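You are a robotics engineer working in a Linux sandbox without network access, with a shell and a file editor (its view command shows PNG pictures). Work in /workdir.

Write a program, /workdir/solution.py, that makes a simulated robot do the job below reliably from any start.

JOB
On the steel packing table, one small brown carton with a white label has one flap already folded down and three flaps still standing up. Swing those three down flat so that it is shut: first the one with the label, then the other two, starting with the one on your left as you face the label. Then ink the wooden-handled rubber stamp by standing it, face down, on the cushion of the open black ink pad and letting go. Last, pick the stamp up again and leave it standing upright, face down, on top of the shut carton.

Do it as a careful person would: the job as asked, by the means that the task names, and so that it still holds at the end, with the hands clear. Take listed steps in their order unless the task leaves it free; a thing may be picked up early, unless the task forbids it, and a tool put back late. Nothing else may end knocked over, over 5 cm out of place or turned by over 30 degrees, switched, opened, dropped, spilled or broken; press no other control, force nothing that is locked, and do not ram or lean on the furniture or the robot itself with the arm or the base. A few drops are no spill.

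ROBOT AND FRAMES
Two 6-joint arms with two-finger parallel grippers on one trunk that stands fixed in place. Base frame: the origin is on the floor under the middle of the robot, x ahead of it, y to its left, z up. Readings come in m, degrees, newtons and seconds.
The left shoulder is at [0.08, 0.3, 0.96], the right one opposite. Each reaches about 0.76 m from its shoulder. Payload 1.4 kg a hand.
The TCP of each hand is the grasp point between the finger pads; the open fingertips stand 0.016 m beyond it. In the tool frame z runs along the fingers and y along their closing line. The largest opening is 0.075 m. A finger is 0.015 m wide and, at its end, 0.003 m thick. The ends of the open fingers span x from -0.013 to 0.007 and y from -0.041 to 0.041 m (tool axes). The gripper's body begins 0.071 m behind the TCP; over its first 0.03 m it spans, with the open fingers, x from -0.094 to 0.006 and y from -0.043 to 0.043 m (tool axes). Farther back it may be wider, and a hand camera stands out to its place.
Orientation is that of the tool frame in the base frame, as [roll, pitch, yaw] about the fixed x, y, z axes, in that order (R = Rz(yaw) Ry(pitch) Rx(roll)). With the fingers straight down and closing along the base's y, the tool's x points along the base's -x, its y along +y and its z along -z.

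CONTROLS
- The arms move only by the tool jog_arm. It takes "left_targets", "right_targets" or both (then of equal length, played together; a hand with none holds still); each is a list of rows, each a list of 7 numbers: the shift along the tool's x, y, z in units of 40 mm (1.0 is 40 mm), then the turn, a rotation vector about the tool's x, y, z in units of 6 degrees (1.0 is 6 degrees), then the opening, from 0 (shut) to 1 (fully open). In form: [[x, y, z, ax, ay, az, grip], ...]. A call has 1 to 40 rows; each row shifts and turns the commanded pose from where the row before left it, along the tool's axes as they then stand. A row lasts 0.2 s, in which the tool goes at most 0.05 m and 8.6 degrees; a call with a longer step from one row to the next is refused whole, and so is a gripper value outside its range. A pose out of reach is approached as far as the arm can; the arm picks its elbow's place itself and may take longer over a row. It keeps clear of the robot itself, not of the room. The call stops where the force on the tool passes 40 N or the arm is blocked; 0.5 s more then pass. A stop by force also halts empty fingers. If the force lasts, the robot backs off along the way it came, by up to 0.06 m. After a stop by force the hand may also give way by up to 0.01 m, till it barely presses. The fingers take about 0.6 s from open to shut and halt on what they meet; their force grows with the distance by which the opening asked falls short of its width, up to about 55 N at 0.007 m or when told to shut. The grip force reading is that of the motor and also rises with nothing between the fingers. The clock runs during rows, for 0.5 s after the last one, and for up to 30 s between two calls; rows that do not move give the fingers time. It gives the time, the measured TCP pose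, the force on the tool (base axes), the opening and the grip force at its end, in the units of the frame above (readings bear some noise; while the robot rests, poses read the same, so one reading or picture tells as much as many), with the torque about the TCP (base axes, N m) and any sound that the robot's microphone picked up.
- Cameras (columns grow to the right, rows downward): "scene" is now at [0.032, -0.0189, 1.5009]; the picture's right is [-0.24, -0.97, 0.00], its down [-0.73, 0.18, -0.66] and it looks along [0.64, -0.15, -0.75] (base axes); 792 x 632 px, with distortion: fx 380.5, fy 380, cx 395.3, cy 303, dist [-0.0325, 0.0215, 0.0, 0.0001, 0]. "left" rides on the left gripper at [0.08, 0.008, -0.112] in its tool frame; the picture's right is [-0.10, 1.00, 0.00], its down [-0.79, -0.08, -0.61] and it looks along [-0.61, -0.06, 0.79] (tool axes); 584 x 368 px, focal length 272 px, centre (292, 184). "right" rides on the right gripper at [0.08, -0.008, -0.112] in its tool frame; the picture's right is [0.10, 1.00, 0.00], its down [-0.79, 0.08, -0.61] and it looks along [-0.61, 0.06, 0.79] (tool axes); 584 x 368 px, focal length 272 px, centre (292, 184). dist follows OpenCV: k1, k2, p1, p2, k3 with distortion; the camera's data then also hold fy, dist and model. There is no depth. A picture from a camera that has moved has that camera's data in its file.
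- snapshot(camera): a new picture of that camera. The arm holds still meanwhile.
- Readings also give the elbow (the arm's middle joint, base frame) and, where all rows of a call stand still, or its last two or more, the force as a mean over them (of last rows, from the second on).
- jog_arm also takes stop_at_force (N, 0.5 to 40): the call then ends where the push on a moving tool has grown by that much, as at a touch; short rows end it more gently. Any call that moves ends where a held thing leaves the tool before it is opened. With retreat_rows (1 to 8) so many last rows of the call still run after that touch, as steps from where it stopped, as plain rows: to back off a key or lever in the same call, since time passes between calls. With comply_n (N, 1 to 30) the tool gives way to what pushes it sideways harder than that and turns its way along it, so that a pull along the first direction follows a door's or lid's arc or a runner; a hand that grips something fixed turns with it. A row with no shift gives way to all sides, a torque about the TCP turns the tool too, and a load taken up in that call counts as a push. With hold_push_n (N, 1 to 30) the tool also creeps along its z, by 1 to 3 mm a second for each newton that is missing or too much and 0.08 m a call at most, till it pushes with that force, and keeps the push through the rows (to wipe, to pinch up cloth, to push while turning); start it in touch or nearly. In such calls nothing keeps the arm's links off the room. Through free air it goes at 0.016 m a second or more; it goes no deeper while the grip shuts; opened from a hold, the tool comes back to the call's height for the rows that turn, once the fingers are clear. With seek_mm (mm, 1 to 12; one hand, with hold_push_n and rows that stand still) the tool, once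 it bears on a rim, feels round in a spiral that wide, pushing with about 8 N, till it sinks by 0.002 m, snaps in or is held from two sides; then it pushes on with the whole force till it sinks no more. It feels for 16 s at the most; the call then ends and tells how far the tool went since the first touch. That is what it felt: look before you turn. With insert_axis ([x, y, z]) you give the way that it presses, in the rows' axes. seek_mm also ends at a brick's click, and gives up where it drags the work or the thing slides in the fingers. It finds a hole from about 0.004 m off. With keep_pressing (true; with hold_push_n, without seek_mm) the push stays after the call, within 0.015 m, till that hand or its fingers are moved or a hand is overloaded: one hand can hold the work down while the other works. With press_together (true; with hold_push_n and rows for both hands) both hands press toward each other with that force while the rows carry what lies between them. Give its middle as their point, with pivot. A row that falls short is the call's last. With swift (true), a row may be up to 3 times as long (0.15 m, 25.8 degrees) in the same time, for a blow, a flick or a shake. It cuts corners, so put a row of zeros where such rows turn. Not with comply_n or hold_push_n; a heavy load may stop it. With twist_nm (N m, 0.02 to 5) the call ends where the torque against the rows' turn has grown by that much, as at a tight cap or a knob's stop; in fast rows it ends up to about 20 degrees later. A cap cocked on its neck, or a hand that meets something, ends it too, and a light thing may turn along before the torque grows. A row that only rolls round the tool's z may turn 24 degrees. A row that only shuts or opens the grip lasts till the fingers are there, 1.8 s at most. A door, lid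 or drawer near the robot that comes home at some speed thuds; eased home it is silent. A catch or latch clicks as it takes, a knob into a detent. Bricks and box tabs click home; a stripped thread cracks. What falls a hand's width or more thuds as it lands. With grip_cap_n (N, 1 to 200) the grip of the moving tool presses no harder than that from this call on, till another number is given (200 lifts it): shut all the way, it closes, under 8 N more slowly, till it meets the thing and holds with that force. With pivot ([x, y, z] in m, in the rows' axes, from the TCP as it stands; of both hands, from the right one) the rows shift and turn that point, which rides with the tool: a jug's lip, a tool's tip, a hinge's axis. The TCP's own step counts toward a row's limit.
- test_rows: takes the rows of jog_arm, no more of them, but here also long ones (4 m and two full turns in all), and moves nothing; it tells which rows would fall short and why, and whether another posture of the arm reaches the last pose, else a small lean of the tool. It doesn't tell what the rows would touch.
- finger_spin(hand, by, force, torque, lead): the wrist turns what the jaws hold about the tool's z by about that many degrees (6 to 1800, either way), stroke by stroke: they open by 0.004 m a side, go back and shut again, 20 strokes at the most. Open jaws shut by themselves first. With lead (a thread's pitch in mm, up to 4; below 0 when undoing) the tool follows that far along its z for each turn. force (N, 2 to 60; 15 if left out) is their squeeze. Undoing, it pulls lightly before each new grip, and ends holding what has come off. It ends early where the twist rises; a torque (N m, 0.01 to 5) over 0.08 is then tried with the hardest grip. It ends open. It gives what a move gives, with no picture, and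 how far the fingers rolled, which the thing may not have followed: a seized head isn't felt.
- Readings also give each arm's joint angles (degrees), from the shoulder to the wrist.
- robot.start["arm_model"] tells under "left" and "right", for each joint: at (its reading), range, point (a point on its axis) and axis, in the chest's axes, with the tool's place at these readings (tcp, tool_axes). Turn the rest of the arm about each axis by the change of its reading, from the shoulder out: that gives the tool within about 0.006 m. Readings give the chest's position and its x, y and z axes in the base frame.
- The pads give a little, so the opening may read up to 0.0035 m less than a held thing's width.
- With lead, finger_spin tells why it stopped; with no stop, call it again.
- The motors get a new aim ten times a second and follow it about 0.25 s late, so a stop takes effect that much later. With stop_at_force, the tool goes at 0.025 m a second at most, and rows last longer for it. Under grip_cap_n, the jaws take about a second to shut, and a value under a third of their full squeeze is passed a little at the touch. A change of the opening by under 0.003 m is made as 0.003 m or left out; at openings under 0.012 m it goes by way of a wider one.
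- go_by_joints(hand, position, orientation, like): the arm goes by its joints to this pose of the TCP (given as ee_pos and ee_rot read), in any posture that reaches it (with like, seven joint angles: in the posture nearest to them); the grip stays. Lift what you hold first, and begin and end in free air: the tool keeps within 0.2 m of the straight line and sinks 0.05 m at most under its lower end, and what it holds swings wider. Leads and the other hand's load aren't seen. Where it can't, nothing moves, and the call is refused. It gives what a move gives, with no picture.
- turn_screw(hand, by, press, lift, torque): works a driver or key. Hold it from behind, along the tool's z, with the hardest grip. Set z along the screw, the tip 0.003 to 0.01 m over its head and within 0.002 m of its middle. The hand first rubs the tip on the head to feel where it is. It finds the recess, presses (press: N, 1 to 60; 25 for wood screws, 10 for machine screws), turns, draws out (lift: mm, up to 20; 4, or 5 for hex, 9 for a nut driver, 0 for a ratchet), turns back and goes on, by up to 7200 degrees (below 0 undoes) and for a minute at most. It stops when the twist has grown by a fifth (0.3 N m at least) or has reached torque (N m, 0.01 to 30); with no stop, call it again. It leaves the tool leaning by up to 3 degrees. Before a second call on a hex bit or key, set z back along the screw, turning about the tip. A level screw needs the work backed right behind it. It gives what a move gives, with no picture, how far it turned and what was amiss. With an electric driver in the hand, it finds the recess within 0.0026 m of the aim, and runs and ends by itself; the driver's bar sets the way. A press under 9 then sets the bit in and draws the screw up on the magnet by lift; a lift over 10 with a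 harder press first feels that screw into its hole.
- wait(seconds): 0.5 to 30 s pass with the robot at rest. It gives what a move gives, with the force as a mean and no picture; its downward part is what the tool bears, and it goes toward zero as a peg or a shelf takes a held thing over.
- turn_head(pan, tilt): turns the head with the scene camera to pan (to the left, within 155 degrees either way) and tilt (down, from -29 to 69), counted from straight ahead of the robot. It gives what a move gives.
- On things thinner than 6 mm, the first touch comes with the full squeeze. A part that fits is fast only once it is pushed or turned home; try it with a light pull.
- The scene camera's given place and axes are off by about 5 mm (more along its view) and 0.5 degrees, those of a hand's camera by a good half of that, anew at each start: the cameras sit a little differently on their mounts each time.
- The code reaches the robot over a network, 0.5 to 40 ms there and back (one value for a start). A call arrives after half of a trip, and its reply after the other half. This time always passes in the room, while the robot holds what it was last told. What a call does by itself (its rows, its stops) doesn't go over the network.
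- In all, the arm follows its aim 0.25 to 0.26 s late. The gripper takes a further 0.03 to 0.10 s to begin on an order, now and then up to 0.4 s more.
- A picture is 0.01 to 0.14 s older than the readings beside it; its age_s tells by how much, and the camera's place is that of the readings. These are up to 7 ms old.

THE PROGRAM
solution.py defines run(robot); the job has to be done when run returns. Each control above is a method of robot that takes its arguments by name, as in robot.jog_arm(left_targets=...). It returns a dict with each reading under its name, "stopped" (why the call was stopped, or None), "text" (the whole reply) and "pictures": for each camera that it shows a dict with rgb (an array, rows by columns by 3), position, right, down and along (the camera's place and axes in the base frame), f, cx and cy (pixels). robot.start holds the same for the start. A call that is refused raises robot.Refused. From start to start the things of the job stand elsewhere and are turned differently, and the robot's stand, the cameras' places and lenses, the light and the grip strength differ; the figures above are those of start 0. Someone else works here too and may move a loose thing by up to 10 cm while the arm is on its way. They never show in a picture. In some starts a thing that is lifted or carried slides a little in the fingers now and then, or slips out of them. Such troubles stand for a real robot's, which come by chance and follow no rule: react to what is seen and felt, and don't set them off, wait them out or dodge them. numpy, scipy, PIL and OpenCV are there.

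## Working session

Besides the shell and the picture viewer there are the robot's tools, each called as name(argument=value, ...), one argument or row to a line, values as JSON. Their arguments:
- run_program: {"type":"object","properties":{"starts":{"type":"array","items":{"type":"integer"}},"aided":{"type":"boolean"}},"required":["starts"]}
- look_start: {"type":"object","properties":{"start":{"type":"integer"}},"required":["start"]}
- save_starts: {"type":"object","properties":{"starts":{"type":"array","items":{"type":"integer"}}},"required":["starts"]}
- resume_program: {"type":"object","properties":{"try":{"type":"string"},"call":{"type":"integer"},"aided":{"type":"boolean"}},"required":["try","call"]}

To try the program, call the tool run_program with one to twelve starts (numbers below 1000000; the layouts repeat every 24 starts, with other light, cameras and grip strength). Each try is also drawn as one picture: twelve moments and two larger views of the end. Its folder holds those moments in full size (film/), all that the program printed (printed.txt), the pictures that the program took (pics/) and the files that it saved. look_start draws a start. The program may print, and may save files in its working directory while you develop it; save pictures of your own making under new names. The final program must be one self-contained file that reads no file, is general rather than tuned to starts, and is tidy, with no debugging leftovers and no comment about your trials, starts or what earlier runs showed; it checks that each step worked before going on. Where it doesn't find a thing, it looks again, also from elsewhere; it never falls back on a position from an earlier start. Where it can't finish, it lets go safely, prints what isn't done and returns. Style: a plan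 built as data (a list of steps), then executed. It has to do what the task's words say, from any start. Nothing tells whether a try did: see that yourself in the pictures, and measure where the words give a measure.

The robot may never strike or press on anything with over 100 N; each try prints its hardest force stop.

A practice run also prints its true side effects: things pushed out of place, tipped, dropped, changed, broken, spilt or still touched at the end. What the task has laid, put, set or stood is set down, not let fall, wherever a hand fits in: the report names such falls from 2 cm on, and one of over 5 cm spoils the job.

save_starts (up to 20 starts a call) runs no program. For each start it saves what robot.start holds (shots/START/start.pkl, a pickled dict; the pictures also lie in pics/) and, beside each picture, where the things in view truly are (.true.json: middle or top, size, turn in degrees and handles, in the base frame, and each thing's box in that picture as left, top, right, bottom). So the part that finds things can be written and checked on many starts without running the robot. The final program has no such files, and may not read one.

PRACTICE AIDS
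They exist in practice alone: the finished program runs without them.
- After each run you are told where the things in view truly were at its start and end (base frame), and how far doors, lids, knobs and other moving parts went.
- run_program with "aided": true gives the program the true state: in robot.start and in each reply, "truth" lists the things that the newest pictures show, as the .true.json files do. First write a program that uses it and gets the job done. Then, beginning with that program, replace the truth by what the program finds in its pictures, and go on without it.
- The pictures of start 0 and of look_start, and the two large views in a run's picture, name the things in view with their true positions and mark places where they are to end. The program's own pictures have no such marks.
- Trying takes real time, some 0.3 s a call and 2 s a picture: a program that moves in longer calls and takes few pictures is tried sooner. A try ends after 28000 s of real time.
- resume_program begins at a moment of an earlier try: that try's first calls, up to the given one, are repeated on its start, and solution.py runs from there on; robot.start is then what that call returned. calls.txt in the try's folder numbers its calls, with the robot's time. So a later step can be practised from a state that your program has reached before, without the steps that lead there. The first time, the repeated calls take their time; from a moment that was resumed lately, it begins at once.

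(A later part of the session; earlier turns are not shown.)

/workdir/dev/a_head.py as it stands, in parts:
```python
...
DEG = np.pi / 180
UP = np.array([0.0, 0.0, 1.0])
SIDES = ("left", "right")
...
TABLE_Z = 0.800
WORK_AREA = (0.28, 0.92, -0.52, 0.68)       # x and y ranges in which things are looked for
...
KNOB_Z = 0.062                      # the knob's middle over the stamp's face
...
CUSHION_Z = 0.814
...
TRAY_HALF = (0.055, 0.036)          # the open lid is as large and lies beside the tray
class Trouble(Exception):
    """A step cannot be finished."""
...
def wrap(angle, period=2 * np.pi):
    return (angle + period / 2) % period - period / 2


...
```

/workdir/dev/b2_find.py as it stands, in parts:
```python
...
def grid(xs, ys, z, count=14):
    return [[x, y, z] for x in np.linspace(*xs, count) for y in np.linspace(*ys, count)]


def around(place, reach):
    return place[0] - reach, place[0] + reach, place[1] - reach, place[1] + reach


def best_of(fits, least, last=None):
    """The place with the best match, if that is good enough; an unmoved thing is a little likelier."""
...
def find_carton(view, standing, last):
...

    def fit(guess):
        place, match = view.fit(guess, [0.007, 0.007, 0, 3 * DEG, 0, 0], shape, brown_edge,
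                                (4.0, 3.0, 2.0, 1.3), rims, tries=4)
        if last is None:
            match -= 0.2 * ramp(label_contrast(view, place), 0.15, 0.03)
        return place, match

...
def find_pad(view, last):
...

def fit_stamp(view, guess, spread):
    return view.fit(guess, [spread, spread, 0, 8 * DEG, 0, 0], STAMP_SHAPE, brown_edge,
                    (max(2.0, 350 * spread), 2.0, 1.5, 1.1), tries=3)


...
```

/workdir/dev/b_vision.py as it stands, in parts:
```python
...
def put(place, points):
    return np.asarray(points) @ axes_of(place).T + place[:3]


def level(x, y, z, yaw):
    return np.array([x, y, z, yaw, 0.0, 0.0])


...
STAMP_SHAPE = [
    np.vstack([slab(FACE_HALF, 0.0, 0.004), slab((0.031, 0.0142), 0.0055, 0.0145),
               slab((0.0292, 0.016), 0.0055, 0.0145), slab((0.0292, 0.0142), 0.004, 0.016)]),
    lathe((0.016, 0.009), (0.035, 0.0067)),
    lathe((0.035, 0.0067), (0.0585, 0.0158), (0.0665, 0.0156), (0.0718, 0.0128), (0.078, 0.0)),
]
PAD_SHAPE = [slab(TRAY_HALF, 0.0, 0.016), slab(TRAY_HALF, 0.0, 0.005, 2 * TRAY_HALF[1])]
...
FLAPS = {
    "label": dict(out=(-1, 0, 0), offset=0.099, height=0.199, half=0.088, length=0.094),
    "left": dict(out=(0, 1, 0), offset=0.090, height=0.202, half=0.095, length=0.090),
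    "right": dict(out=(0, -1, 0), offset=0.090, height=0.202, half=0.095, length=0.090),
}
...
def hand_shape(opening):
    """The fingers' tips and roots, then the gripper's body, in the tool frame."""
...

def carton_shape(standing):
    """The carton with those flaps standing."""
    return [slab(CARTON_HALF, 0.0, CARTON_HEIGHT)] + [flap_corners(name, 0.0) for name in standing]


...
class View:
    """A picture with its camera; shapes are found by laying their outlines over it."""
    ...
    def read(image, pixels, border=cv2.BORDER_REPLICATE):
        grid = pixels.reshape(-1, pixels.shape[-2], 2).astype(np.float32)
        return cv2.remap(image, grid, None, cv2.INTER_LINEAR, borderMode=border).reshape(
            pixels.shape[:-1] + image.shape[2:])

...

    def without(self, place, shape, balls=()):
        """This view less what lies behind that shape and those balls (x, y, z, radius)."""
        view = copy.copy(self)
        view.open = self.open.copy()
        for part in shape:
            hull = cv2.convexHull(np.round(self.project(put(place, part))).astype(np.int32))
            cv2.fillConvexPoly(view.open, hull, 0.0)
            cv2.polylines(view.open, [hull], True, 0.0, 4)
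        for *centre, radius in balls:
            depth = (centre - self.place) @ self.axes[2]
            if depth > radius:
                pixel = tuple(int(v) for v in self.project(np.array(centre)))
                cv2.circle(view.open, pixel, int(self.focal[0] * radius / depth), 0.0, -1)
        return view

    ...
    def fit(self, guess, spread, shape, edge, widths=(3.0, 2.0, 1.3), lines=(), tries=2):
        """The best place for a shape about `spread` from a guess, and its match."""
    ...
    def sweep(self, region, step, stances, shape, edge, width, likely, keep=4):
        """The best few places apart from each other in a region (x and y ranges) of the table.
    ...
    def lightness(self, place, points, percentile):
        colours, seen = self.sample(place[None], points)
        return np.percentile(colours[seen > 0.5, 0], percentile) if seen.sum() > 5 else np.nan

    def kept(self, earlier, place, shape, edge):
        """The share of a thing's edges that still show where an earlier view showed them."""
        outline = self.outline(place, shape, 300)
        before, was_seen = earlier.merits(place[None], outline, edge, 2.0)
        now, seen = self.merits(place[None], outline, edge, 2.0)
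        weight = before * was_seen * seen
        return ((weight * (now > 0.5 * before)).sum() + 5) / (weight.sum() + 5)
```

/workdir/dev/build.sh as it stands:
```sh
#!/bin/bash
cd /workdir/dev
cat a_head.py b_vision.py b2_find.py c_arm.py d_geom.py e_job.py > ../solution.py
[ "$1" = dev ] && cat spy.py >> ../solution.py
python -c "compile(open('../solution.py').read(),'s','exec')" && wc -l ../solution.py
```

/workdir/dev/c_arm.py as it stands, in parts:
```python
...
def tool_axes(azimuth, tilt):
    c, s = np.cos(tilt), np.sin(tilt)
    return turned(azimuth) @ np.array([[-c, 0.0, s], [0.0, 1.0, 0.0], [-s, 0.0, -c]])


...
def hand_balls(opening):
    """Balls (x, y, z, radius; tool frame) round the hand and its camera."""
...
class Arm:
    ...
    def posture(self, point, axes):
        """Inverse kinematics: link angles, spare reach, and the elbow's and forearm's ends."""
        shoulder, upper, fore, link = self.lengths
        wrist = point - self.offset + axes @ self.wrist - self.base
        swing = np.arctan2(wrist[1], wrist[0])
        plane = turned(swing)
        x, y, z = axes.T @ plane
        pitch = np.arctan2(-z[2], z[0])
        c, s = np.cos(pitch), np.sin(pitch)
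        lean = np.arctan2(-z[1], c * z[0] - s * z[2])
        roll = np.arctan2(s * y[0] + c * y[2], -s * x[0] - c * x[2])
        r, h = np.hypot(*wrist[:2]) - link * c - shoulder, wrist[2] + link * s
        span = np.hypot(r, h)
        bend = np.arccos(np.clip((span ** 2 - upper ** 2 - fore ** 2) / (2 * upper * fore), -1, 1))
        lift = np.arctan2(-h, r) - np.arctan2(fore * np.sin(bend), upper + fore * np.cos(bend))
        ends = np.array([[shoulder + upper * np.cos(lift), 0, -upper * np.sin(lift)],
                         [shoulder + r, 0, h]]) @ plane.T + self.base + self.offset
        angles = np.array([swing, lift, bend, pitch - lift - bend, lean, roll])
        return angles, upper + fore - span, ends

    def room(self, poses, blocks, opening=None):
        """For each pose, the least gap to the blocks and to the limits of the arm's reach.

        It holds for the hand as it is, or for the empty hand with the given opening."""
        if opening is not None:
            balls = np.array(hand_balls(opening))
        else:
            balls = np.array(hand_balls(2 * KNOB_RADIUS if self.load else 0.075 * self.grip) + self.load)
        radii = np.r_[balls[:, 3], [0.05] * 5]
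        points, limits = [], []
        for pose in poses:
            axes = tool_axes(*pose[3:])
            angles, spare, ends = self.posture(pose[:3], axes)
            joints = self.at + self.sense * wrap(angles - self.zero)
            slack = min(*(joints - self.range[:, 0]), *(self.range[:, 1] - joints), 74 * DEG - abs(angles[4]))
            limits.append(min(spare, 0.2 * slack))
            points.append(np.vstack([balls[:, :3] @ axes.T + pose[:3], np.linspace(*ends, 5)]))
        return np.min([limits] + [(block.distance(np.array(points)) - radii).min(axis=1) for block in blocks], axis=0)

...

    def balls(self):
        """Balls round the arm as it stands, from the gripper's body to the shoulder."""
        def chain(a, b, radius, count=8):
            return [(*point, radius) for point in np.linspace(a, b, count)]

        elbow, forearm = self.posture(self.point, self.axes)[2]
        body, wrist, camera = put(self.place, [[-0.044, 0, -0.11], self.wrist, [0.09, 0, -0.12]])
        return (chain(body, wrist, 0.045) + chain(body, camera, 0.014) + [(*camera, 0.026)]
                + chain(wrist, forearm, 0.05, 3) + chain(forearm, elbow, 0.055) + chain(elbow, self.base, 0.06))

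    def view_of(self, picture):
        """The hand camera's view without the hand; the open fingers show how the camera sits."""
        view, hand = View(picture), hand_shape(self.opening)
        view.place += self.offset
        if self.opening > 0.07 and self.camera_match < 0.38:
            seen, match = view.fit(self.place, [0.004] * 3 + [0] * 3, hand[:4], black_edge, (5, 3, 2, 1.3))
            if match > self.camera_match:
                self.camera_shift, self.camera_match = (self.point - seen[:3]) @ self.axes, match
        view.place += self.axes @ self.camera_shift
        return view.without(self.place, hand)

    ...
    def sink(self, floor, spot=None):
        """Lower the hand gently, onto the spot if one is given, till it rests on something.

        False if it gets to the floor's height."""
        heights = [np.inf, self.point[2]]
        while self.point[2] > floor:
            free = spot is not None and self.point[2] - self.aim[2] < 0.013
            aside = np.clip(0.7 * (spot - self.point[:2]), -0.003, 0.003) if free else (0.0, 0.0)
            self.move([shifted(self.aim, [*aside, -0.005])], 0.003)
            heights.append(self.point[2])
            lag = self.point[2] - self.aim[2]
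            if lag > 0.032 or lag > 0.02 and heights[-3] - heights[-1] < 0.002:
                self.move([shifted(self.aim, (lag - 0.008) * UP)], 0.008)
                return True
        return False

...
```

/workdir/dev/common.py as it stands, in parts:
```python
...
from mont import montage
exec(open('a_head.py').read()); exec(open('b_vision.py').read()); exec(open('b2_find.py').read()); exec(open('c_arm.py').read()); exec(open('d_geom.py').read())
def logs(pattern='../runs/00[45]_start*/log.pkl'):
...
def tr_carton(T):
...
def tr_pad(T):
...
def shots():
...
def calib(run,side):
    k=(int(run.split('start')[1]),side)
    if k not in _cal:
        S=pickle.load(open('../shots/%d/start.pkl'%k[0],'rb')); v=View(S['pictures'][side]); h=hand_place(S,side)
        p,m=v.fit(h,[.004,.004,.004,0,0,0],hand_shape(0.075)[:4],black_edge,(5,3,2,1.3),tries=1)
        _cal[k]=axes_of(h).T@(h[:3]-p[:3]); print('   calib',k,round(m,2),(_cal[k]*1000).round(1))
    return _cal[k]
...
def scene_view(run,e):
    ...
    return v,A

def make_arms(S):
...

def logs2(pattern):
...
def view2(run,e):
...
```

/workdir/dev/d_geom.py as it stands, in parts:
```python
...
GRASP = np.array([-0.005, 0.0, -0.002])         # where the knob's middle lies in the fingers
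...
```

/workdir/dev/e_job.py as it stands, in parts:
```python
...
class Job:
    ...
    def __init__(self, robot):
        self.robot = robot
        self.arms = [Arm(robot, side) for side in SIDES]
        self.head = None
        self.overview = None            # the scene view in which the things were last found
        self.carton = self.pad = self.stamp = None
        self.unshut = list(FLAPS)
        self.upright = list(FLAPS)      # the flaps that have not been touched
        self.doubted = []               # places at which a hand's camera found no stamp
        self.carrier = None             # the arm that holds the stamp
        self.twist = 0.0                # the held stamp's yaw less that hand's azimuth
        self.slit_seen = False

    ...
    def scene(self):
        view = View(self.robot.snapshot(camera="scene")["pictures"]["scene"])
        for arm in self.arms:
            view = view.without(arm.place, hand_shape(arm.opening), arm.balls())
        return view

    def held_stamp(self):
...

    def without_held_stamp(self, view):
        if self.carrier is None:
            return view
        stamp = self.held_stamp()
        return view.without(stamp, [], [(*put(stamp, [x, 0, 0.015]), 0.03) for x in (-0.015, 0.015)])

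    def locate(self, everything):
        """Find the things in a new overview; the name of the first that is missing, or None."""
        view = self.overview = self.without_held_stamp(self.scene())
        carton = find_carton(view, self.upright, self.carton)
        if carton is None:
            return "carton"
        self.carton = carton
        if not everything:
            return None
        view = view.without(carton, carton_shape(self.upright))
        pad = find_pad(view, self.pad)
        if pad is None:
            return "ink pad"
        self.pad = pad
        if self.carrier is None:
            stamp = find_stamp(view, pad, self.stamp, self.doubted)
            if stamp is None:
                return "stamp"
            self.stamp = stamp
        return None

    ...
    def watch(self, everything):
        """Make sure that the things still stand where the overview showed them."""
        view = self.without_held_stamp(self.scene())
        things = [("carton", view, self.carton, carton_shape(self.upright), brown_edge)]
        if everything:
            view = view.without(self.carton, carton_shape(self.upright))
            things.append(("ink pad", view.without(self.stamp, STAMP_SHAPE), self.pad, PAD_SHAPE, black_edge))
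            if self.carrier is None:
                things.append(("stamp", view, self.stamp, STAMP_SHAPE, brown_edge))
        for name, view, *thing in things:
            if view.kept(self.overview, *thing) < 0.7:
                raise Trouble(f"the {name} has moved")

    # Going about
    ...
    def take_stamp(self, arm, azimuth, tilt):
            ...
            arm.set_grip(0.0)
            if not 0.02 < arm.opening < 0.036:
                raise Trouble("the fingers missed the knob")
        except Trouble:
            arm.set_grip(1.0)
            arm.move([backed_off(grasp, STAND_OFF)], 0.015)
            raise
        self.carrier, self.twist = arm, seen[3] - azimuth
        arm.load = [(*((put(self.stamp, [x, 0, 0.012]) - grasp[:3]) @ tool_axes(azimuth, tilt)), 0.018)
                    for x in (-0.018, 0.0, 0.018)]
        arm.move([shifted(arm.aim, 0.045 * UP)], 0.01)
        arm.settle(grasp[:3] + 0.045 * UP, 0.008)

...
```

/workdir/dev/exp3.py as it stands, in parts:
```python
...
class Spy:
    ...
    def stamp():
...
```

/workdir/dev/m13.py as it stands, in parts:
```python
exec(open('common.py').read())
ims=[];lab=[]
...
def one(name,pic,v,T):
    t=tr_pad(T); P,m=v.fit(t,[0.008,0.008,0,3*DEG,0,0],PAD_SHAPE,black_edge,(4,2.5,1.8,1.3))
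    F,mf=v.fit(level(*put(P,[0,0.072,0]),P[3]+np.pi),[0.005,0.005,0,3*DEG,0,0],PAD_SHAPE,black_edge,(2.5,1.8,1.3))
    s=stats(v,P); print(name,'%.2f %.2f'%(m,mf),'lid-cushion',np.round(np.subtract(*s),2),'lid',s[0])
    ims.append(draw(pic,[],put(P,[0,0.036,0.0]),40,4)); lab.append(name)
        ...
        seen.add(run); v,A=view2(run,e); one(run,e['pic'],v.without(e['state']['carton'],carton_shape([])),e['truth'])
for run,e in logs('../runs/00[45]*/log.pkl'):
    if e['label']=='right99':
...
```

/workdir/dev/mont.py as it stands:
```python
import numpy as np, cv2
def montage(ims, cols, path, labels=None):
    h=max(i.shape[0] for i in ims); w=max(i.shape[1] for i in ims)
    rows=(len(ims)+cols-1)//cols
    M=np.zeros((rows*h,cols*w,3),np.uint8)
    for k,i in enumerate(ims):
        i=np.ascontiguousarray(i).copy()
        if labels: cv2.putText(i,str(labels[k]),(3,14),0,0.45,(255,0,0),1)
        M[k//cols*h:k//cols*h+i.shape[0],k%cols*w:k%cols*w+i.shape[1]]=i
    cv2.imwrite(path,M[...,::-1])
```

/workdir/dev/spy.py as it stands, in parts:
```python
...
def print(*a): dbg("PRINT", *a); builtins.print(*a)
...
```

View /workdir/pics/hp.png

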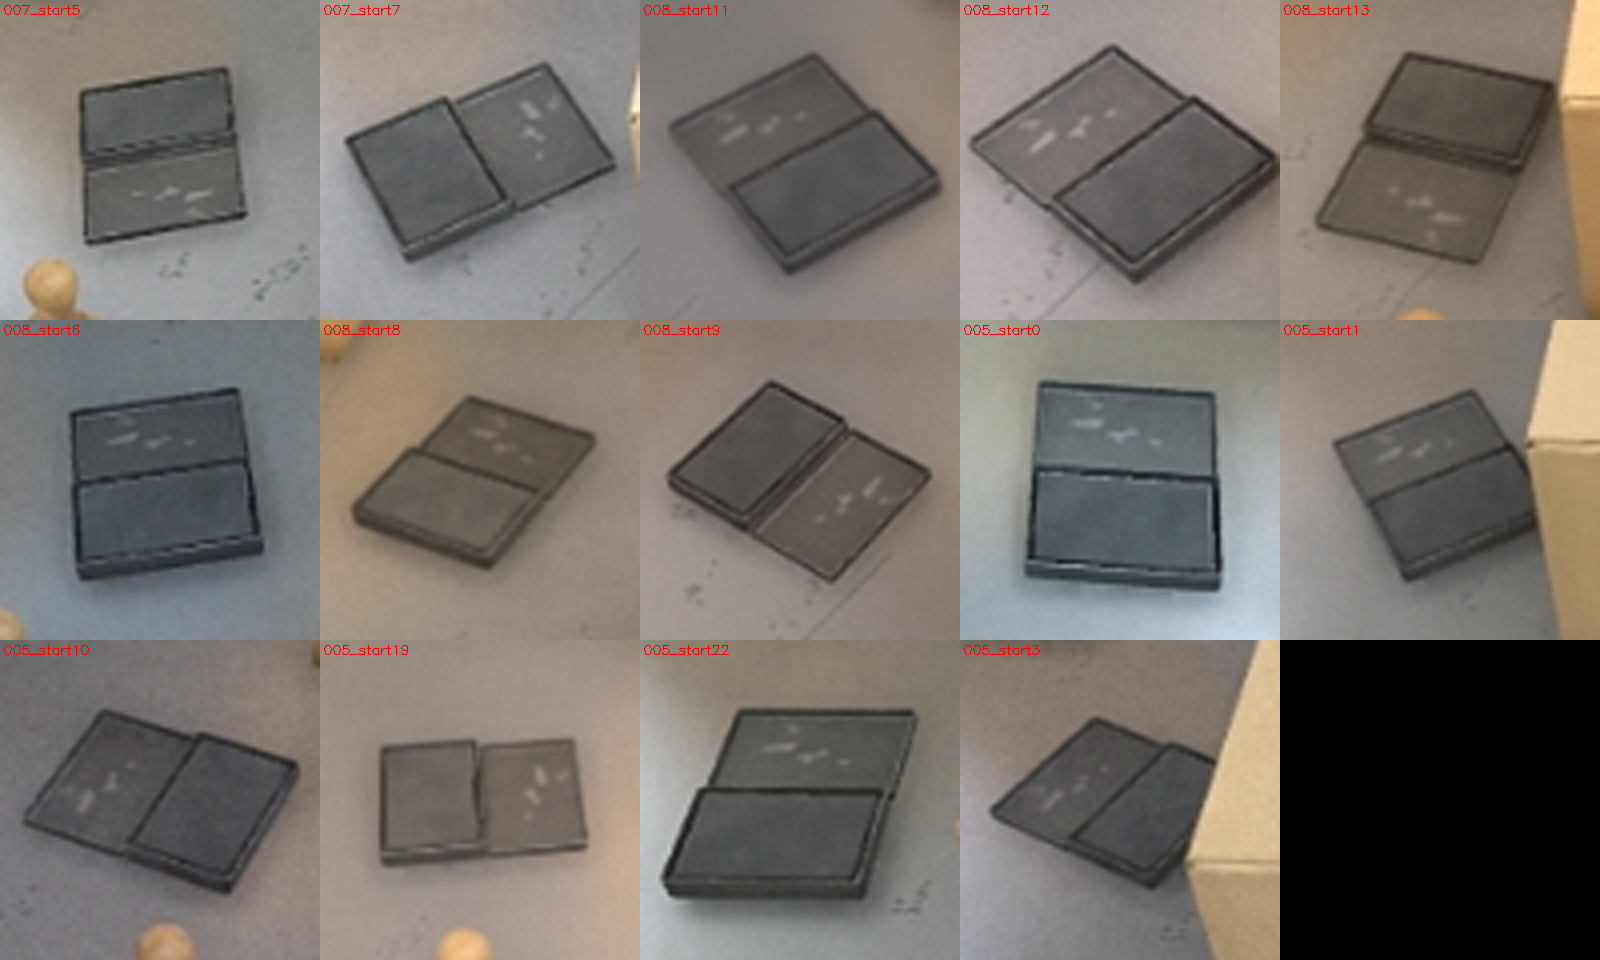

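```bash
cd /workdir/dev; cat > t_pad.py <<'E'
exec(open('common.py').read())
def mottle(v,place,y,z):
    pts=grid((-0.038,0.038),(y-0.016,y+0.016),z,20)
    return v.lightness(place,pts,97)-v.lightness(place,pts,50)
def one(name,v,T):
    t=tr_pad(T); P,m=v.fit(t,[0.008,0.008,0,3*DEG,0,0],PAD_SHAPE,black_edge,(4,2.5,1.8,1.3))
    F,mf=v.fit(level(*put(P,[0,0.072,0]),P[3]+np.pi),[0.005,0.005,0,3*DEG,0,0],PAD_SHAPE,black_edge,(2.5,1.8,1.3))
    a=[mottle(v,p,0.072,0.003) for p in (P,F)]; b=[mottle(v,p,0,0.014) for p in (P,F)]
    print(name,'%.2f %.2f'%(m,mf),'true lid %.2f cushion %.2f | flipped lid %.2f cushion %.2f'%(a[0],b[0],a[1],b[1]),'| lead %.2f'%(m+a[0]-b[0]-mf-a[1]+b[1]))
seen=set()
for run,e in logs2('00[78]*'):
    if e['label']=='locate' and e['state']['upright']==[] and run not in seen:
        seen.add(run); v,A=view2(run,e); one(run,v.without(e['state']['carton'],carton_shape([])),e['truth'])
for run,e in logs('../runs/00[45]*/log.pkl'):
    if e['label']=='right99':
        v,A=scene_view(run,e); one(run,v.without(tr_carton(e['truth']),carton_shape([])),e['truth'])
for s,S,T in shots():
    if s in (4,14,15,16,17,18,20,21,23):
        v=View(S['pictures']['scene'])
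        for a in make_arms(S): v=v.without(a.place,hand_shape(a.opening),a.balls())
        one(str(s),v.without(tr_carton(T),carton_shape(list(FLAPS))),T)
E
python t_pad.py
```

```text
007_start5 0.69 0.51 true lid 0.17 cushion 0.06 | flipped lid 0.04 cushion 0.13 | lead 0.39
007_start7 0.64 0.52 true lid 0.18 cushion 0.08 | flipped lid 0.04 cushion 0.17 | lead 0.36
008_start11 0.60 0.48 true lid 0.17 cushion 0.05 | flipped lid 0.05 cushion 0.18 | lead 0.38
008_start12 0.66 0.50 true lid 0.19 cushion 0.09 | flipped lid 0.06 cushion 0.19 | lead 0.39
008_start13 0.60 0.43 true lid 0.15 cushion 0.07 | flipped lid 0.07 cushion 0.15 | lead 0.33
008_start6 0.67 0.62 true lid 0.19 cushion 0.07 | flipped lid 0.05 cushion 0.19 | lead 0.32
008_start8 0.63 0.49 true lid 0.15 cushion 0.04 | flipped lid 0.04 cushion 0.15 | lead 0.36
008_start9 0.67 0.48 true lid 0.17 cushion 0.06 | flipped lid 0.05 cushion 0.14 | lead 0.40
005_start0 0.72 0.64 true lid 0.15 cushion 0.06 | flipped lid 0.05 cushion 0.17 | lead 0.29
005_start1 0.53 0.54 true lid 0.16 cushion 0.11 | flipped lid 0.06 cushion 0.17 | lead 0.15
005_start10 0.64 0.46 true lid 0.20 cushion 0.07 | flipped lid 0.05 cushion 0.21 | lead 0.47
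005_start19 0.61 0.47 true lid 0.13 cushion 0.03 | flipped lid 0.03 cushion 0.14 | lead 0.35
005_start22 0.65 0.51 true lid 0.17 cushion 0.06 | flipped lid 0.03 cushion 0.16 | lead 0.38
005_start3 0.56 0.49 true lid 0.18 cushion 0.04 | flipped lid 0.05 cushion 0.19 | lead 0.35
4 0.66 0.57 true lid 0.15 cushion 0.06 | flipped lid 0.05 cushion 0.17 | lead 0.30
14 0.64 0.66 true lid 0.17 cushion 0.06 | flipped lid 0.05 cushion 0.19 | lead 0.23
15 0.65 0.58 true lid 0.16 cushion 0.06 | flipped lid 0.04 cushion 0.17 | lead 0.31
16 0.66 0.59 true lid 0.16 cushion 0.06 | flipped lid 0.04 cushion 0.17 | lead 0.28
17 0.45 0.43 true lid 0.17 cushion 0.03 | flipped lid 0.02 cushion 0.17 | lead 0.31
18 0.52 0.35 true lid 0.19 cushion 0.05 | flipped lid 0.05 cushion 0.20 | lead 0.45
20 0.37 0.38 true lid 0.15 cushion nan | flipped lid nan cushion 0.15 | lead nan
21 0.36 0.36 true lid 0.07 cushion 0.08 | flipped lid 0.17 cushion 0.07 | lead -0.11
23 0.64 0.44 true lid 0.19 cushion 0.04 | flipped lid 0.04 cushion 0.06 | lead 0.37
```

```bash
cd /workdir/dev; cat > m14.py <<'E'
exec(open('common.py').read())
ims=[];lab=[]
for run,e in logs2('008_start[69]'):
    if e['label'] in('watch',) and len(ims)<12 and e['call']%2==0:
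        v,A=view2(run,e); im=e['pic']['rgb'].copy()
        c,_=cv2.findContours((v.open<0.5).astype(np.uint8),cv2.RETR_LIST,cv2.CHAIN_APPROX_NONE); cv2.drawContours(im,c,-1,(0,255,0),1)
        ims.append(im[60:460,20:550]); lab.append(run+' %d'%e['call'])
montage(ims[:9],3,'../pics/hp.png',lab)
E
python m14.py
```

```text
(no output)
```

View /workdir/pics/hp.png

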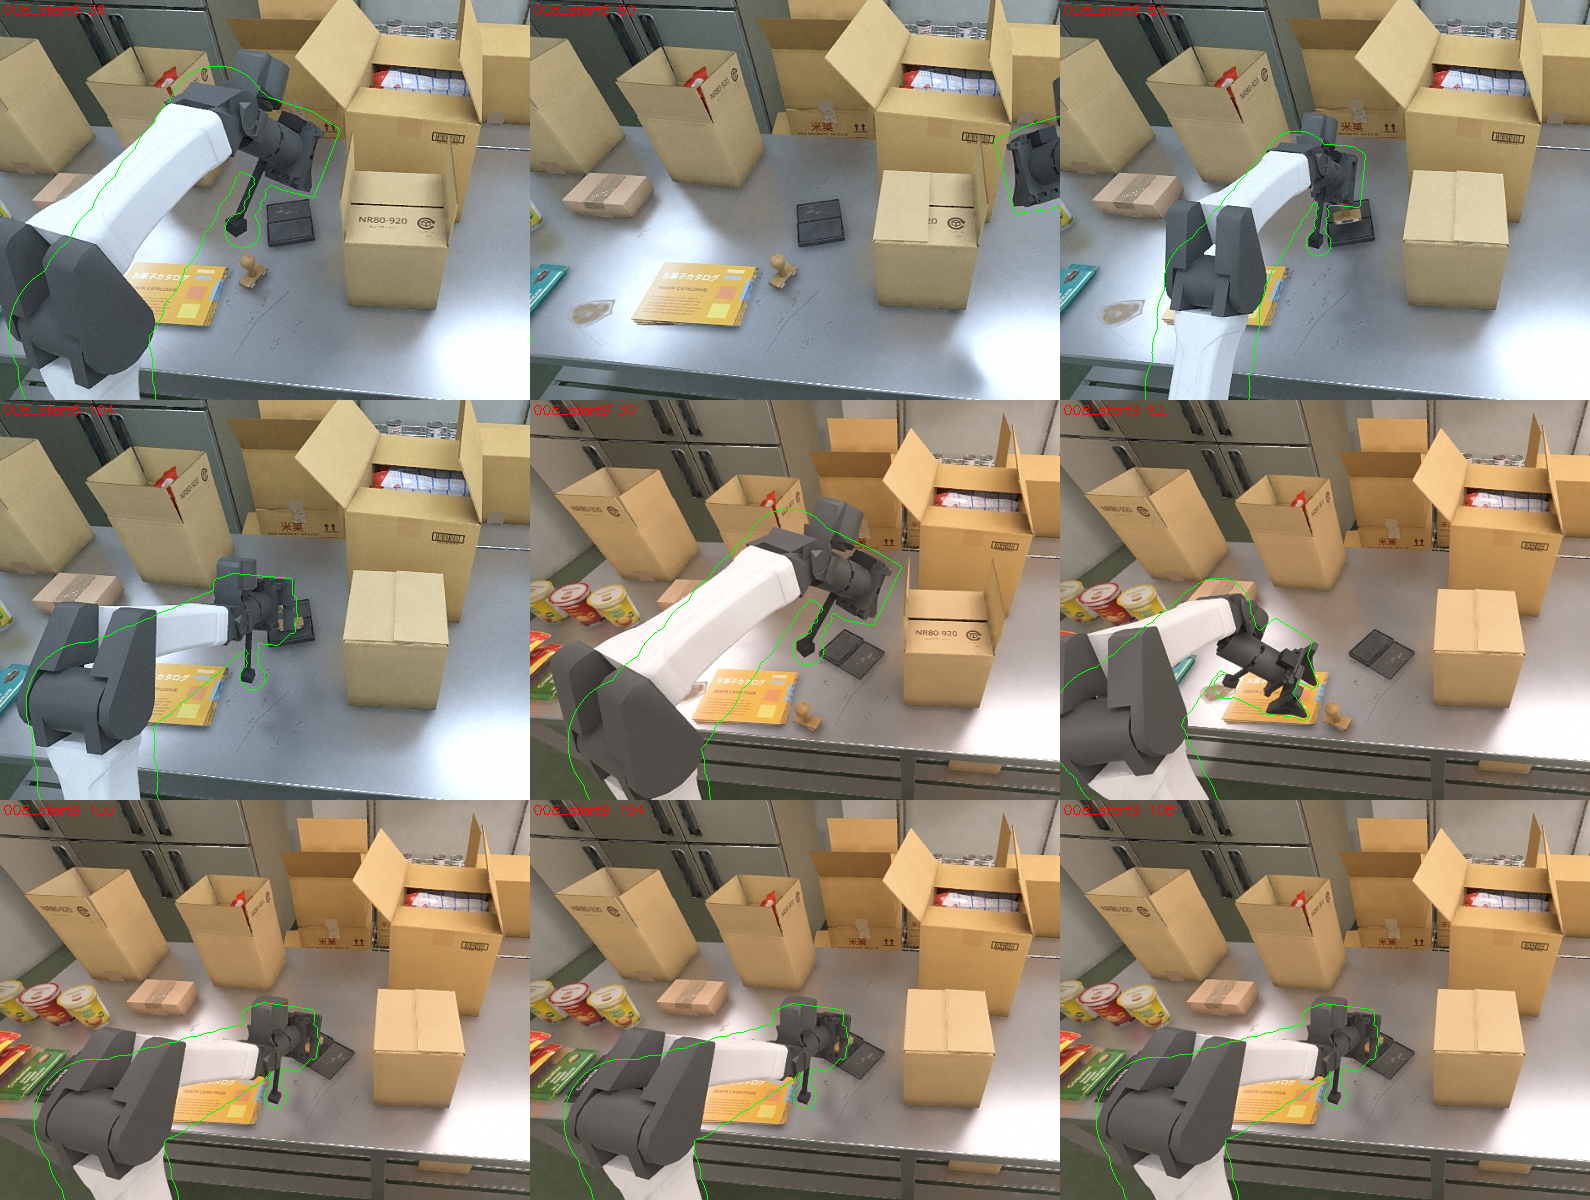

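```bash
cd /workdir; for s in 0 3 19; do echo "== $s"; grep -E "^(above|down|open)" runs/005_start$s/out.txt | sed 's/  */ /g' | cut -c1-190; done
```

```text
== 0
above read [ 0.5653 -0.0386 0.8962] stamp-read [ 2.7 -4.4 3.8] yaw -90.0 tilt 2 open 0.0304 20.0 [8.6, -3.0, 1.5] aim-read [-0.6 -2.2 2.5]
down read [ 0.5645 -0.0383 0.8908] stamp-read [ 2.5 -3.7 4.2] yaw -90.0 tilt 2 open 0.0304 21.8 [2.7, -0.7, 0.6] aim-read [ 0.2 -2.5 1.9]
down read [ 0.5624 -0.0377 0.8802] stamp-read [ 1.6 -3.3 3.8] yaw -90.0 tilt 2 open 0.0304 21.1 [-6.2, 3.1, -0.5] aim-read [ 2.3 -3.1 6.5]
down read [ 0.563 -0.038 0.8762] stamp-read [ 2. -4. 4.8] yaw -90.0 tilt 2 open 0.0304 20.8 [-6.2, 4.3, 0.1] aim-read [ 1.7 -2.8 4.5]
down read [ 0.5637 -0.0388 0.8744] stamp-read [ 2.3 -4.2 4.6] yaw -90.0 tilt 2 open 0.0304 21.1 [1.3, -0.7, 0.6] aim-read [ 1. -2. 0.3]
down read [ 0.5666 -0.0404 0.8723] stamp-read [ 2.4 -4.6 4.7] yaw -90.0 tilt 2 open 0.0304 21.5 [-0.2, 1.1, 0.7] aim-read [-1.9 -0.4 -3.6]
down read [ 0.5687 -0.042 0.872 ] stamp-read [ 3.3 -4. 5. ] yaw -90.0 tilt 2 open 0.0304 21.5 [4.2, -1.1, 3.0] aim-read [-4. 1.2 -9.3]
open read [ 0.5666 -0.0406 0.867 ] stamp-read [ 6.4 -5.4 9. ] yaw -90.0 tilt 0 open 0.0747 0.0 [0.5, -0.6, 1.5] aim-read [-1.9 -0.2 -4.3]
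above read [ 0.5138 -0.2373 1.0855] stamp-read [ 2.2 -0.7 2.5] yaw -109.0 tilt 3 open 0.0299 25.7 [0.6, 0.7, 1.7] aim-read [ 3.4 -1.6 -3.6]
down read [ 0.5156 -0.2381 1.0746] stamp-read [ 1.4 -0.9 2.4] yaw -109.0 tilt 2 open 0.0299 26.2 [3.4, 0.8, 3.0] aim-read [ 1.6 -0.8 1.3]
down read [ 0.5165 -0.2379 1.0637] stamp-read [ 1.5 -1.1 2.3] yaw -109.0 tilt 2 open 0.0299 25.9 [5.6, 1.7, 2.8] aim-read [ 0.7 -1. 6.2]
down read [ 0.5162 -0.2383 1.0632] stamp-read [ 1.8 -0.7 2.8] yaw -108.0 tilt 2 open 0.0299 26.2 [5.8, 0.5, 4.4] aim-read [ 1. -0.6 0.7]
down read [ 0.5161 -0.2383 1.0633] stamp-read [ 1.9 -0.7 2.7] yaw -108.0 tilt 3 open 0.0299 25.9 [5.0, 0.7, 6.3] aim-read [ 1.1 -0.6 -5.4]
down read [ 0.5166 -0.2382 1.0628] stamp-read [ 1.4 -0.8 3.2] yaw -108.0 tilt 3 open 0.0299 26.0 [0.8, 0.0, 5.1] aim-read [ 0.6 -0.7 -10.9]
down read [ 0.5179 -0.2378 1.0623] stamp-read [ 1.1 -0.2 3.7] yaw -108.0 tilt 2 open 0.0299 25.2 [4.1, 0.8, 6.3] aim-read [ -0.7 -1.1 -16.4]
open read [ 0.5176 -0.2375 1.0634] stamp-read [ 2.4 -1.5 1.6] yaw -108.0 tilt 0 open 0.075 0.1 [1.8, 0.2, 2.0] aim-read [ -0.4 -1.4 -17.5]
== 3
above read [0.677 0.3618 0.8953] stamp-read [-3. 0.2 -1.3] yaw 157.0 tilt 1 open 0.0293 20.5 [0.5, 0.7, 0.2] aim-read [ 2.3 -2.5 -2.7]
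down read [0.678 0.3605 0.8934] stamp-read [-4. 0.5 -0.4] yaw 157.0 tilt 1 open 0.0293 21.4 [0.8, 0.5, 1.7] aim-read [ 1.3 -1.2 -6.8]
down read [0.6787 0.3608 0.8892] stamp-read [-3.7 0.2 -0.2] yaw 157.0 tilt 1 open 0.0293 20.7 [0.6, -0.6, 1.4] aim-read [ 0.6 -1.5 -8.6]
down read [0.6784 0.3602 0.8814] stamp-read [-3.4 0.8 -0.4] yaw 157.0 tilt 1 open 0.0293 20.9 [1.5, 1.0, 0.8] aim-read [ 0.9 -0.9 -6.8]
down read [0.6797 0.3601 0.8768] stamp-read [-3.7 -0.1 -0.8] yaw 157.0 tilt 1 open 0.0293 21.0 [2.0, 0.6, 1.3] aim-read [-0.4 -0.8 -8.2]
down read [0.6831 0.3611 0.8768] stamp-read [-3.1 -0.1 -0.8] yaw 157.0 tilt 0 open 0.0293 21.0 [4.6, 1.7, 3.0] aim-read [ -3.8 -1.8 -14.2]
down read [0.6867 0.3616 0.8765] stamp-read [-2.7 -0.6 -0.5] yaw 157.0 tilt 0 open 0.0293 21.1 [3.3, 1.0, 3.0] aim-read [ -7.4 -2.3 -19.9]
open read [0.6816 0.3608 0.8672] stamp-read [2.4 0.2 8.8] yaw 157.0 tilt 0 open 0.0749 0.1 [-1.7, 0.4, 0.5] aim-read [ -2.3 -1.5 -10.6]
above read [0.5639 0.2005 1.0886] stamp-read [-0.9 4.5 6.4] yaw 140.0 tilt 1 open 0.0289 20.4 [-2.9, 1.0, -4.2] aim-read [-0.5 -0.1 4.6]
down read [0.5632 0.2005 1.079 ] stamp-read [-1.2 4.5 6. ] yaw 140.0 tilt 1 open 0.0289 21.0 [8.9, -1.3, 4.0] aim-read [ 0.2 -0.1 8.2]
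down read [0.5618 0.2001 1.073 ] stamp-read [-0.8 4.9 7. ] yaw 140.0 tilt 1 open 0.0289 20.9 [-1.8, 0.7, -1.7] aim-read [1.6 0.3 8.2]
down read [0.5628 0.2001 1.068 ] stamp-read [-0.8 4.9 6. ] yaw 140.0 tilt 1 open 0.0289 20.8 [7.0, -2.4, 3.9] aim-read [0.6 0.3 7.2]
down read [0.5621 0.2008 1.0621] stamp-read [-1.1 4.2 5.9] yaw 140.0 tilt 1 open 0.0289 21.5 [5.5, -0.5, 3.1] aim-read [ 1.3 -0.4 7.1]
down read [0.563 0.2004 1.0593] stamp-read [-1. 4.6 6.7] yaw 140.0 tilt 1 open 0.0289 20.7 [6.2, -1.0, 3.3] aim-read [ 0.4 -0. 3.9]
down read [0.565 0.1998 1.0585] stamp-read [-1. 4.2 6.5] yaw 140.0 tilt 0 open 0.0289 21.0 [7.1, -0.7, 4.7] aim-read [-1.6 0.6 -1.3]
open read [0.5646 0.2005 1.0577] stamp-read [-0.6 3.5 7.3] yaw 140.0 tilt 0 open 0.0749 0.1 [1.9, -0.7, 1.5] aim-read [-1.2 -0.1 -0.5]
== 19
above read [0.7132 0.2062 0.899 ] stamp-read [-6.2 9.8 9. ] yaw -168.0 tilt 3 open 0.0295 21.3 [-8.1, 0.1, -1.0] aim-read [ 2.7 -1.4 3.8]
down read [0.7134 0.2062 0.899 ] stamp-read [-5.4 9.8 9. ] yaw -168.0 tilt 3 open 0.0295 21.5 [-0.1, 0.8, 0.1] aim-read [ 2.5 -1.4 -2.2]
down read [0.713 0.2059 0.8916] stamp-read [-6. 10.1 9.4] yaw -168.0 tilt 3 open 0.0295 21.1 [-8.7, -0.2, 0.4] aim-read [ 2.9 -1.1 -0.8]
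down read [0.713 0.2059 0.8857] stamp-read [-6. 10.1 8.3] yaw -168.0 tilt 3 open 0.0295 22.3 [1.7, 0.7, 2.2] aim-read [ 2.9 -1.1 -0.9]
down read [0.7136 0.2063 0.88 ] stamp-read [-5.6 9.7 9. ] yaw -168.0 tilt 3 open 0.0295 21.6 [-2.3, 0.4, 1.3] aim-read [ 2.3 -1.5 -1.2]
down read [0.7128 0.2056 0.8742] stamp-read [-5.8 10.4 8.8] yaw -168.0 tilt 3 open 0.0295 21.8 [-1.2, -0.2, 0.1] aim-read [ 3.1 -0.8 -1.4]
down read [0.7128 0.2059 0.8684] stamp-read [-5.8 10.1 8.6] yaw -168.0 tilt 3 open 0.0295 21.7 [-2.2, 1.5, 1.3] aim-read [ 3.1 -1.1 -1.6]
open read [0.7147 0.2061 0.8695] stamp-read [-7.7 7.9 6.5] yaw -168.0 tilt 0 open 0.075 0.1 [0.2, 0.5, 2.0] aim-read [ 1.2 -1.3 -2.7]
above read [ 0.5294 -0.0926 1.0861] stamp-read [ 0.6 2.6 -2.1] yaw 161.0 tilt 1 open 0.0302 21.3 [-6.7, 6.3, -5.0] aim-read [ 3.7 -0.2 5.4]
down read [ 0.529 -0.0925 1.0759] stamp-read [ 0. 2.5 -2.9] yaw 161.0 tilt 2 open 0.0302 20.4 [1.9, -1.5, 1.3] aim-read [ 4.1 -0.3 9.6]
down read [ 0.5307 -0.0943 1.0692] stamp-read [ 0.3 3.3 -3.2] yaw 161.0 tilt 2 open 0.0302 21.4 [4.6, -4.2, 2.1] aim-read [ 2.4 1.5 10.3]
down read [ 0.5322 -0.0952 1.0685] stamp-read [ 0.8 2.2 -2.5] yaw 161.0 tilt 1 open 0.0302 20.9 [4.6, -3.5, 4.4] aim-read [0.9 2.4 5. ]
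down read [ 0.5329 -0.0957 1.0681] stamp-read [ 0.1 2.7 -3.1] yaw 161.0 tilt 0 open 0.0302 21.1 [4.4, -5.2, 3.6] aim-read [ 0.2 2.9 -0.6]
down read [ 0.5331 -0.096 1.0679] stamp-read [ 0.9 2. -2.9] yaw 161.0 tilt 0 open 0.0302 21.4 [3.6, -4.0, 3.9] aim-read [ 0. 3.2 -6.4]
down read [ 0.534 -0.0969 1.0674] stamp-read [ 1. 2.9 -2.4] yaw 161.0 tilt 0 open 0.0302 20.9 [4.9, -4.9, 6.6] aim-read [ -0.9 4.1 -11.9]
open read [ 0.5317 -0.0953 1.0635] stamp-read [3.3 1.3 1.5] yaw 161.0 tilt 0 open 0.0749 0.2 [0.9, -1.2, 2.2] aim-read [ 1.4 2.5 -8. ]
```

```bash
cd /workdir/dev; python - <<'E'
s=open('c_arm.py').read()
def rep(old,new):
    global s
    assert old in s, old
    s=s.replace(old,new)
rep('''"""Inverse kinematics: link angles, spare reach, and the elbow's and forearm's ends."""''',
    '''"""Inverse kinematics: link angles, spare reach, and where elbow, forearm's end and wrist motor are."""''')
rep('''        ends = np.array([[shoulder + upper * np.cos(lift), 0, -upper * np.sin(lift)],
                         [shoulder + r, 0, h]]) @ plane.T + self.base + self.offset
''','''        ends = np.array([[shoulder + upper * np.cos(lift), 0, -upper * np.sin(lift)], [shoulder + r, 0, h],
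                         [shoulder + r + link * c + 0.06 * s, 0, h - link * s + 0.06 * c]])
''')
rep("return angles, upper + fore - span, ends","return angles, upper + fore - span, ends @ plane.T + self.base + self.offset")
rep("radii = np.r_[balls[:, 3], [0.05] * 5]","radii = np.r_[balls[:, 3], [0.05] * 5, 0.035]")
rep("np.linspace(*ends, 5)]))","np.linspace(*ends[:2], 5), ends[2]]))")
old=s[s.index("    def balls(self):"):s.index("    def view_of(")]
rep(old,'''    def balls(self):
        """Balls that amply cover the arm as it stands."""
        def chain(a, b, radius, count=8):
            return [(*point, radius) for point in np.linspace(a, b, count)]

        elbow, forearm, motor = self.posture(self.point, self.axes)[2]
        body, wrist, camera = put(self.place, [[-0.044, 0, -0.11], self.wrist, [0.09, 0, -0.12]])
        return ([(*put(self.place, centre), radius + 0.014) for *centre, radius in hand_balls(self.opening)]
                + chain(body, wrist, 0.055) + chain(body, camera, 0.022) + chain(wrist, motor, 0.05, 3)
                + chain(wrist, forearm, 0.055, 3) + chain(forearm, elbow, 0.06) + chain(elbow, self.base, 0.07))

''')
rep('''            free = spot is not None and self.point[2] - self.aim[2] < 0.013
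            aside = np.clip(0.7 * (spot - self.point[:2]), -0.003, 0.003) if free else (0.0, 0.0)
''','''            aside = (0.0, 0.0) if spot is None else np.clip(0.8 * (spot - self.point[:2]), -0.003, 0.003)
''')
open('c_arm.py','w').write(s)

s=open('b_vision.py').read()
rep('''        weight = before * was_seen * seen
        return ((weight * (now > 0.5 * before)).sum() + 5) / (weight.sum() + 5)''','''        weight = before * was_seen * (0.12 + 0.88 * seen)
        return 1 - (weight * seen * (now < 0.5 * before)).sum() / max(weight.sum(), 1.0)''')
open('b_vision.py','w').write(s)

s=open('b2_find.py').read()
old=s[s.index("    def fit(guess):\n        return view.fit(guess, [0.005"):s.index("def fit_stamp(")]
rep(old,'''    def mottle(place, y, z):
        points = grid((-0.038, 0.038), (y - 0.016, y + 0.016), z, 20)
        return np.nan_to_num(min(view.lightness(place, points, 97) - view.lightness(place, points, 50), 0.2), nan=0.1)

    def fit(guess):
        """The lid is told from the cushion by its flatness and by its smudges."""
        place, match = view.fit(guess, [0.005, 0.005, 0, 4 * DEG, 0, 0], PAD_SHAPE, black_edge, (2.5, 1.8, 1.3))
        return place, match + mottle(place, 2 * TRAY_HALF[1], 0.003) - mottle(place, 0.0, CUSHION_Z - TABLE_Z)

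    stances = [level(0, 0, TABLE_Z, yaw) for yaw in np.arange(0, 360, 10) * DEG]
    for region in ([] if last is None else [around(last, 0.15)]) + [WORK_AREA]:
        guesses = view.sweep(region, 0.006, stances, PAD_SHAPE, black_edge, 2.5, likely)
        fits = [fit(guess) for guess in guesses + ([] if last is None else [last])]
        fits += [fit(level(*put(place, [0, 2 * TRAY_HALF[1], 0]), wrap(place[3] + np.pi))) for place, _ in fits]
        pad = best_of(fits, 0.45, last)
        if pad is not None:
            return pad
    return None


''')
open('b2_find.py','w').write(s)

s=open('e_job.py').read()
rep('''            view = view.without(arm.place, hand_shape(arm.opening), arm.balls())
        return view
''','''            view = view.without(arm.place, hand_shape(arm.opening), arm.balls())
        return view if self.carrier is None else view.without(balls=stamp_balls(self.held_stamp(), 0.014))
''')
old=s[s.index("    def without_held_stamp("):s.index("    def locate(")]
rep(old,'')
rep("self.without_held_stamp(self.scene())","self.scene()")
rep('''        pad = find_pad(view, self.pad)
''','''        pad = find_pad(self.without_stamp(view), self.pad)
''')
rep('''    def locate(''','''    def without_stamp(self, view):
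        standing = self.stamp is not None and self.carrier is None
        return view.without(balls=stamp_balls(self.stamp, 0.008)) if standing else view

    def locate(''')
rep('view.without(self.stamp, STAMP_SHAPE), self.pad','self.without_stamp(view), self.pad')
rep('''        for name, view, *thing in things:
            if view.kept(self.overview, *thing) < 0.7:
                raise Trouble(f"the {name} has moved")
''','''        for name, view, place, *looks in things:
            false_alarm = any(np.linalg.norm(place - other) < 0.05 and np.linalg.norm(place[:2] - other[:2]) < 0.005
                              for other in self.alarms)
            if not false_alarm and view.kept(self.overview, place, *looks) < 0.7:
                self.alarms.append(place)
                raise Trouble(f"the {name} seems to have moved")
''')
rep('''        self.carrier = None             # the arm''','''        self.alarms = []                # places from which something seemed to have gone
        self.carrier = None             # the arm''')
rep('''        arm.load = [(*((put(self.stamp, [x, 0, 0.012]) - grasp[:3]) @ tool_axes(azimuth, tilt)), 0.018)
                    for x in (-0.018, 0.0, 0.018)]
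''','''        arm.load = [(*((centre - grasp[:3]) @ tool_axes(azimuth, tilt)), radius)
                    for *centre, radius in stamp_balls(self.stamp)]
''')
rep("np.linalg.norm(place - other) < 0.05 and np.linalg.norm(place[:2] - other[:2]) < 0.005\n                              for other","np.linalg.norm(place[:3] - other[:3]) < 0.005 for other")
open('e_job.py','w').write(s)

s=open('b_vision.py').read()
rep("def without(self, place, shape, balls=()):","def without(self, place=None, shape=(), balls=()):")
rep('''def carton_shape(''','''def stamp_balls(place, margin=0.0):
    """Balls (x, y, z, radius) round the stamp."""
    centres = [[-0.018, 0, 0.012], [0.018, 0, 0.012], [0, 0, 0.012], [0, 0, 0.037], [0, 0, KNOB_Z]]
    return [(*centre, 0.018 + margin) for centre in put(place, centres)]


def carton_shape(''')
open('b_vision.py','w').write(s)
E
./build.sh dev; cat > t_kept.py <<'E'
exec(open('common.py').read())
ov={}
for run,e in logs2(sys.argv[1]):
    if e['cam']!='scene' or e['label'] not in('locate','watch'): continue
    v,A=view2(run,e); st=e['state']
    if st['carrier']:
        a=A[SIDES.index(st['carrier'])]; v=v.without(balls=stamp_balls(level(*(put(a.place, GRASP) - KNOB_Z * UP), a.aim[3] + st['twist']),0.014))
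    if e['label']=='locate': ov[run]=v; continue
    o=[v.kept(ov[run],st['carton'],carton_shape(st['upright']),brown_edge)]
    if st['pad'] is not None:
        w=v.without(st['carton'],carton_shape([]))
        o.append((w if st['carrier'] else w.without(balls=stamp_balls(st['stamp'],0.008))).kept(ov[run],st['pad'],PAD_SHAPE,black_edge))
        if not st['carrier']: o.append(w.kept(ov[run],st['stamp'],STAMP_SHAPE,brown_edge))
    if min(o)<0.93: print(run,e['call'],np.round(o,2))
E
python t_kept.py '00[78]*'
```

```text
1262 ../solution.py
008_start11 68 [1.   1.   0.54]
008_start11 73 [1.   1.   0.86]
```

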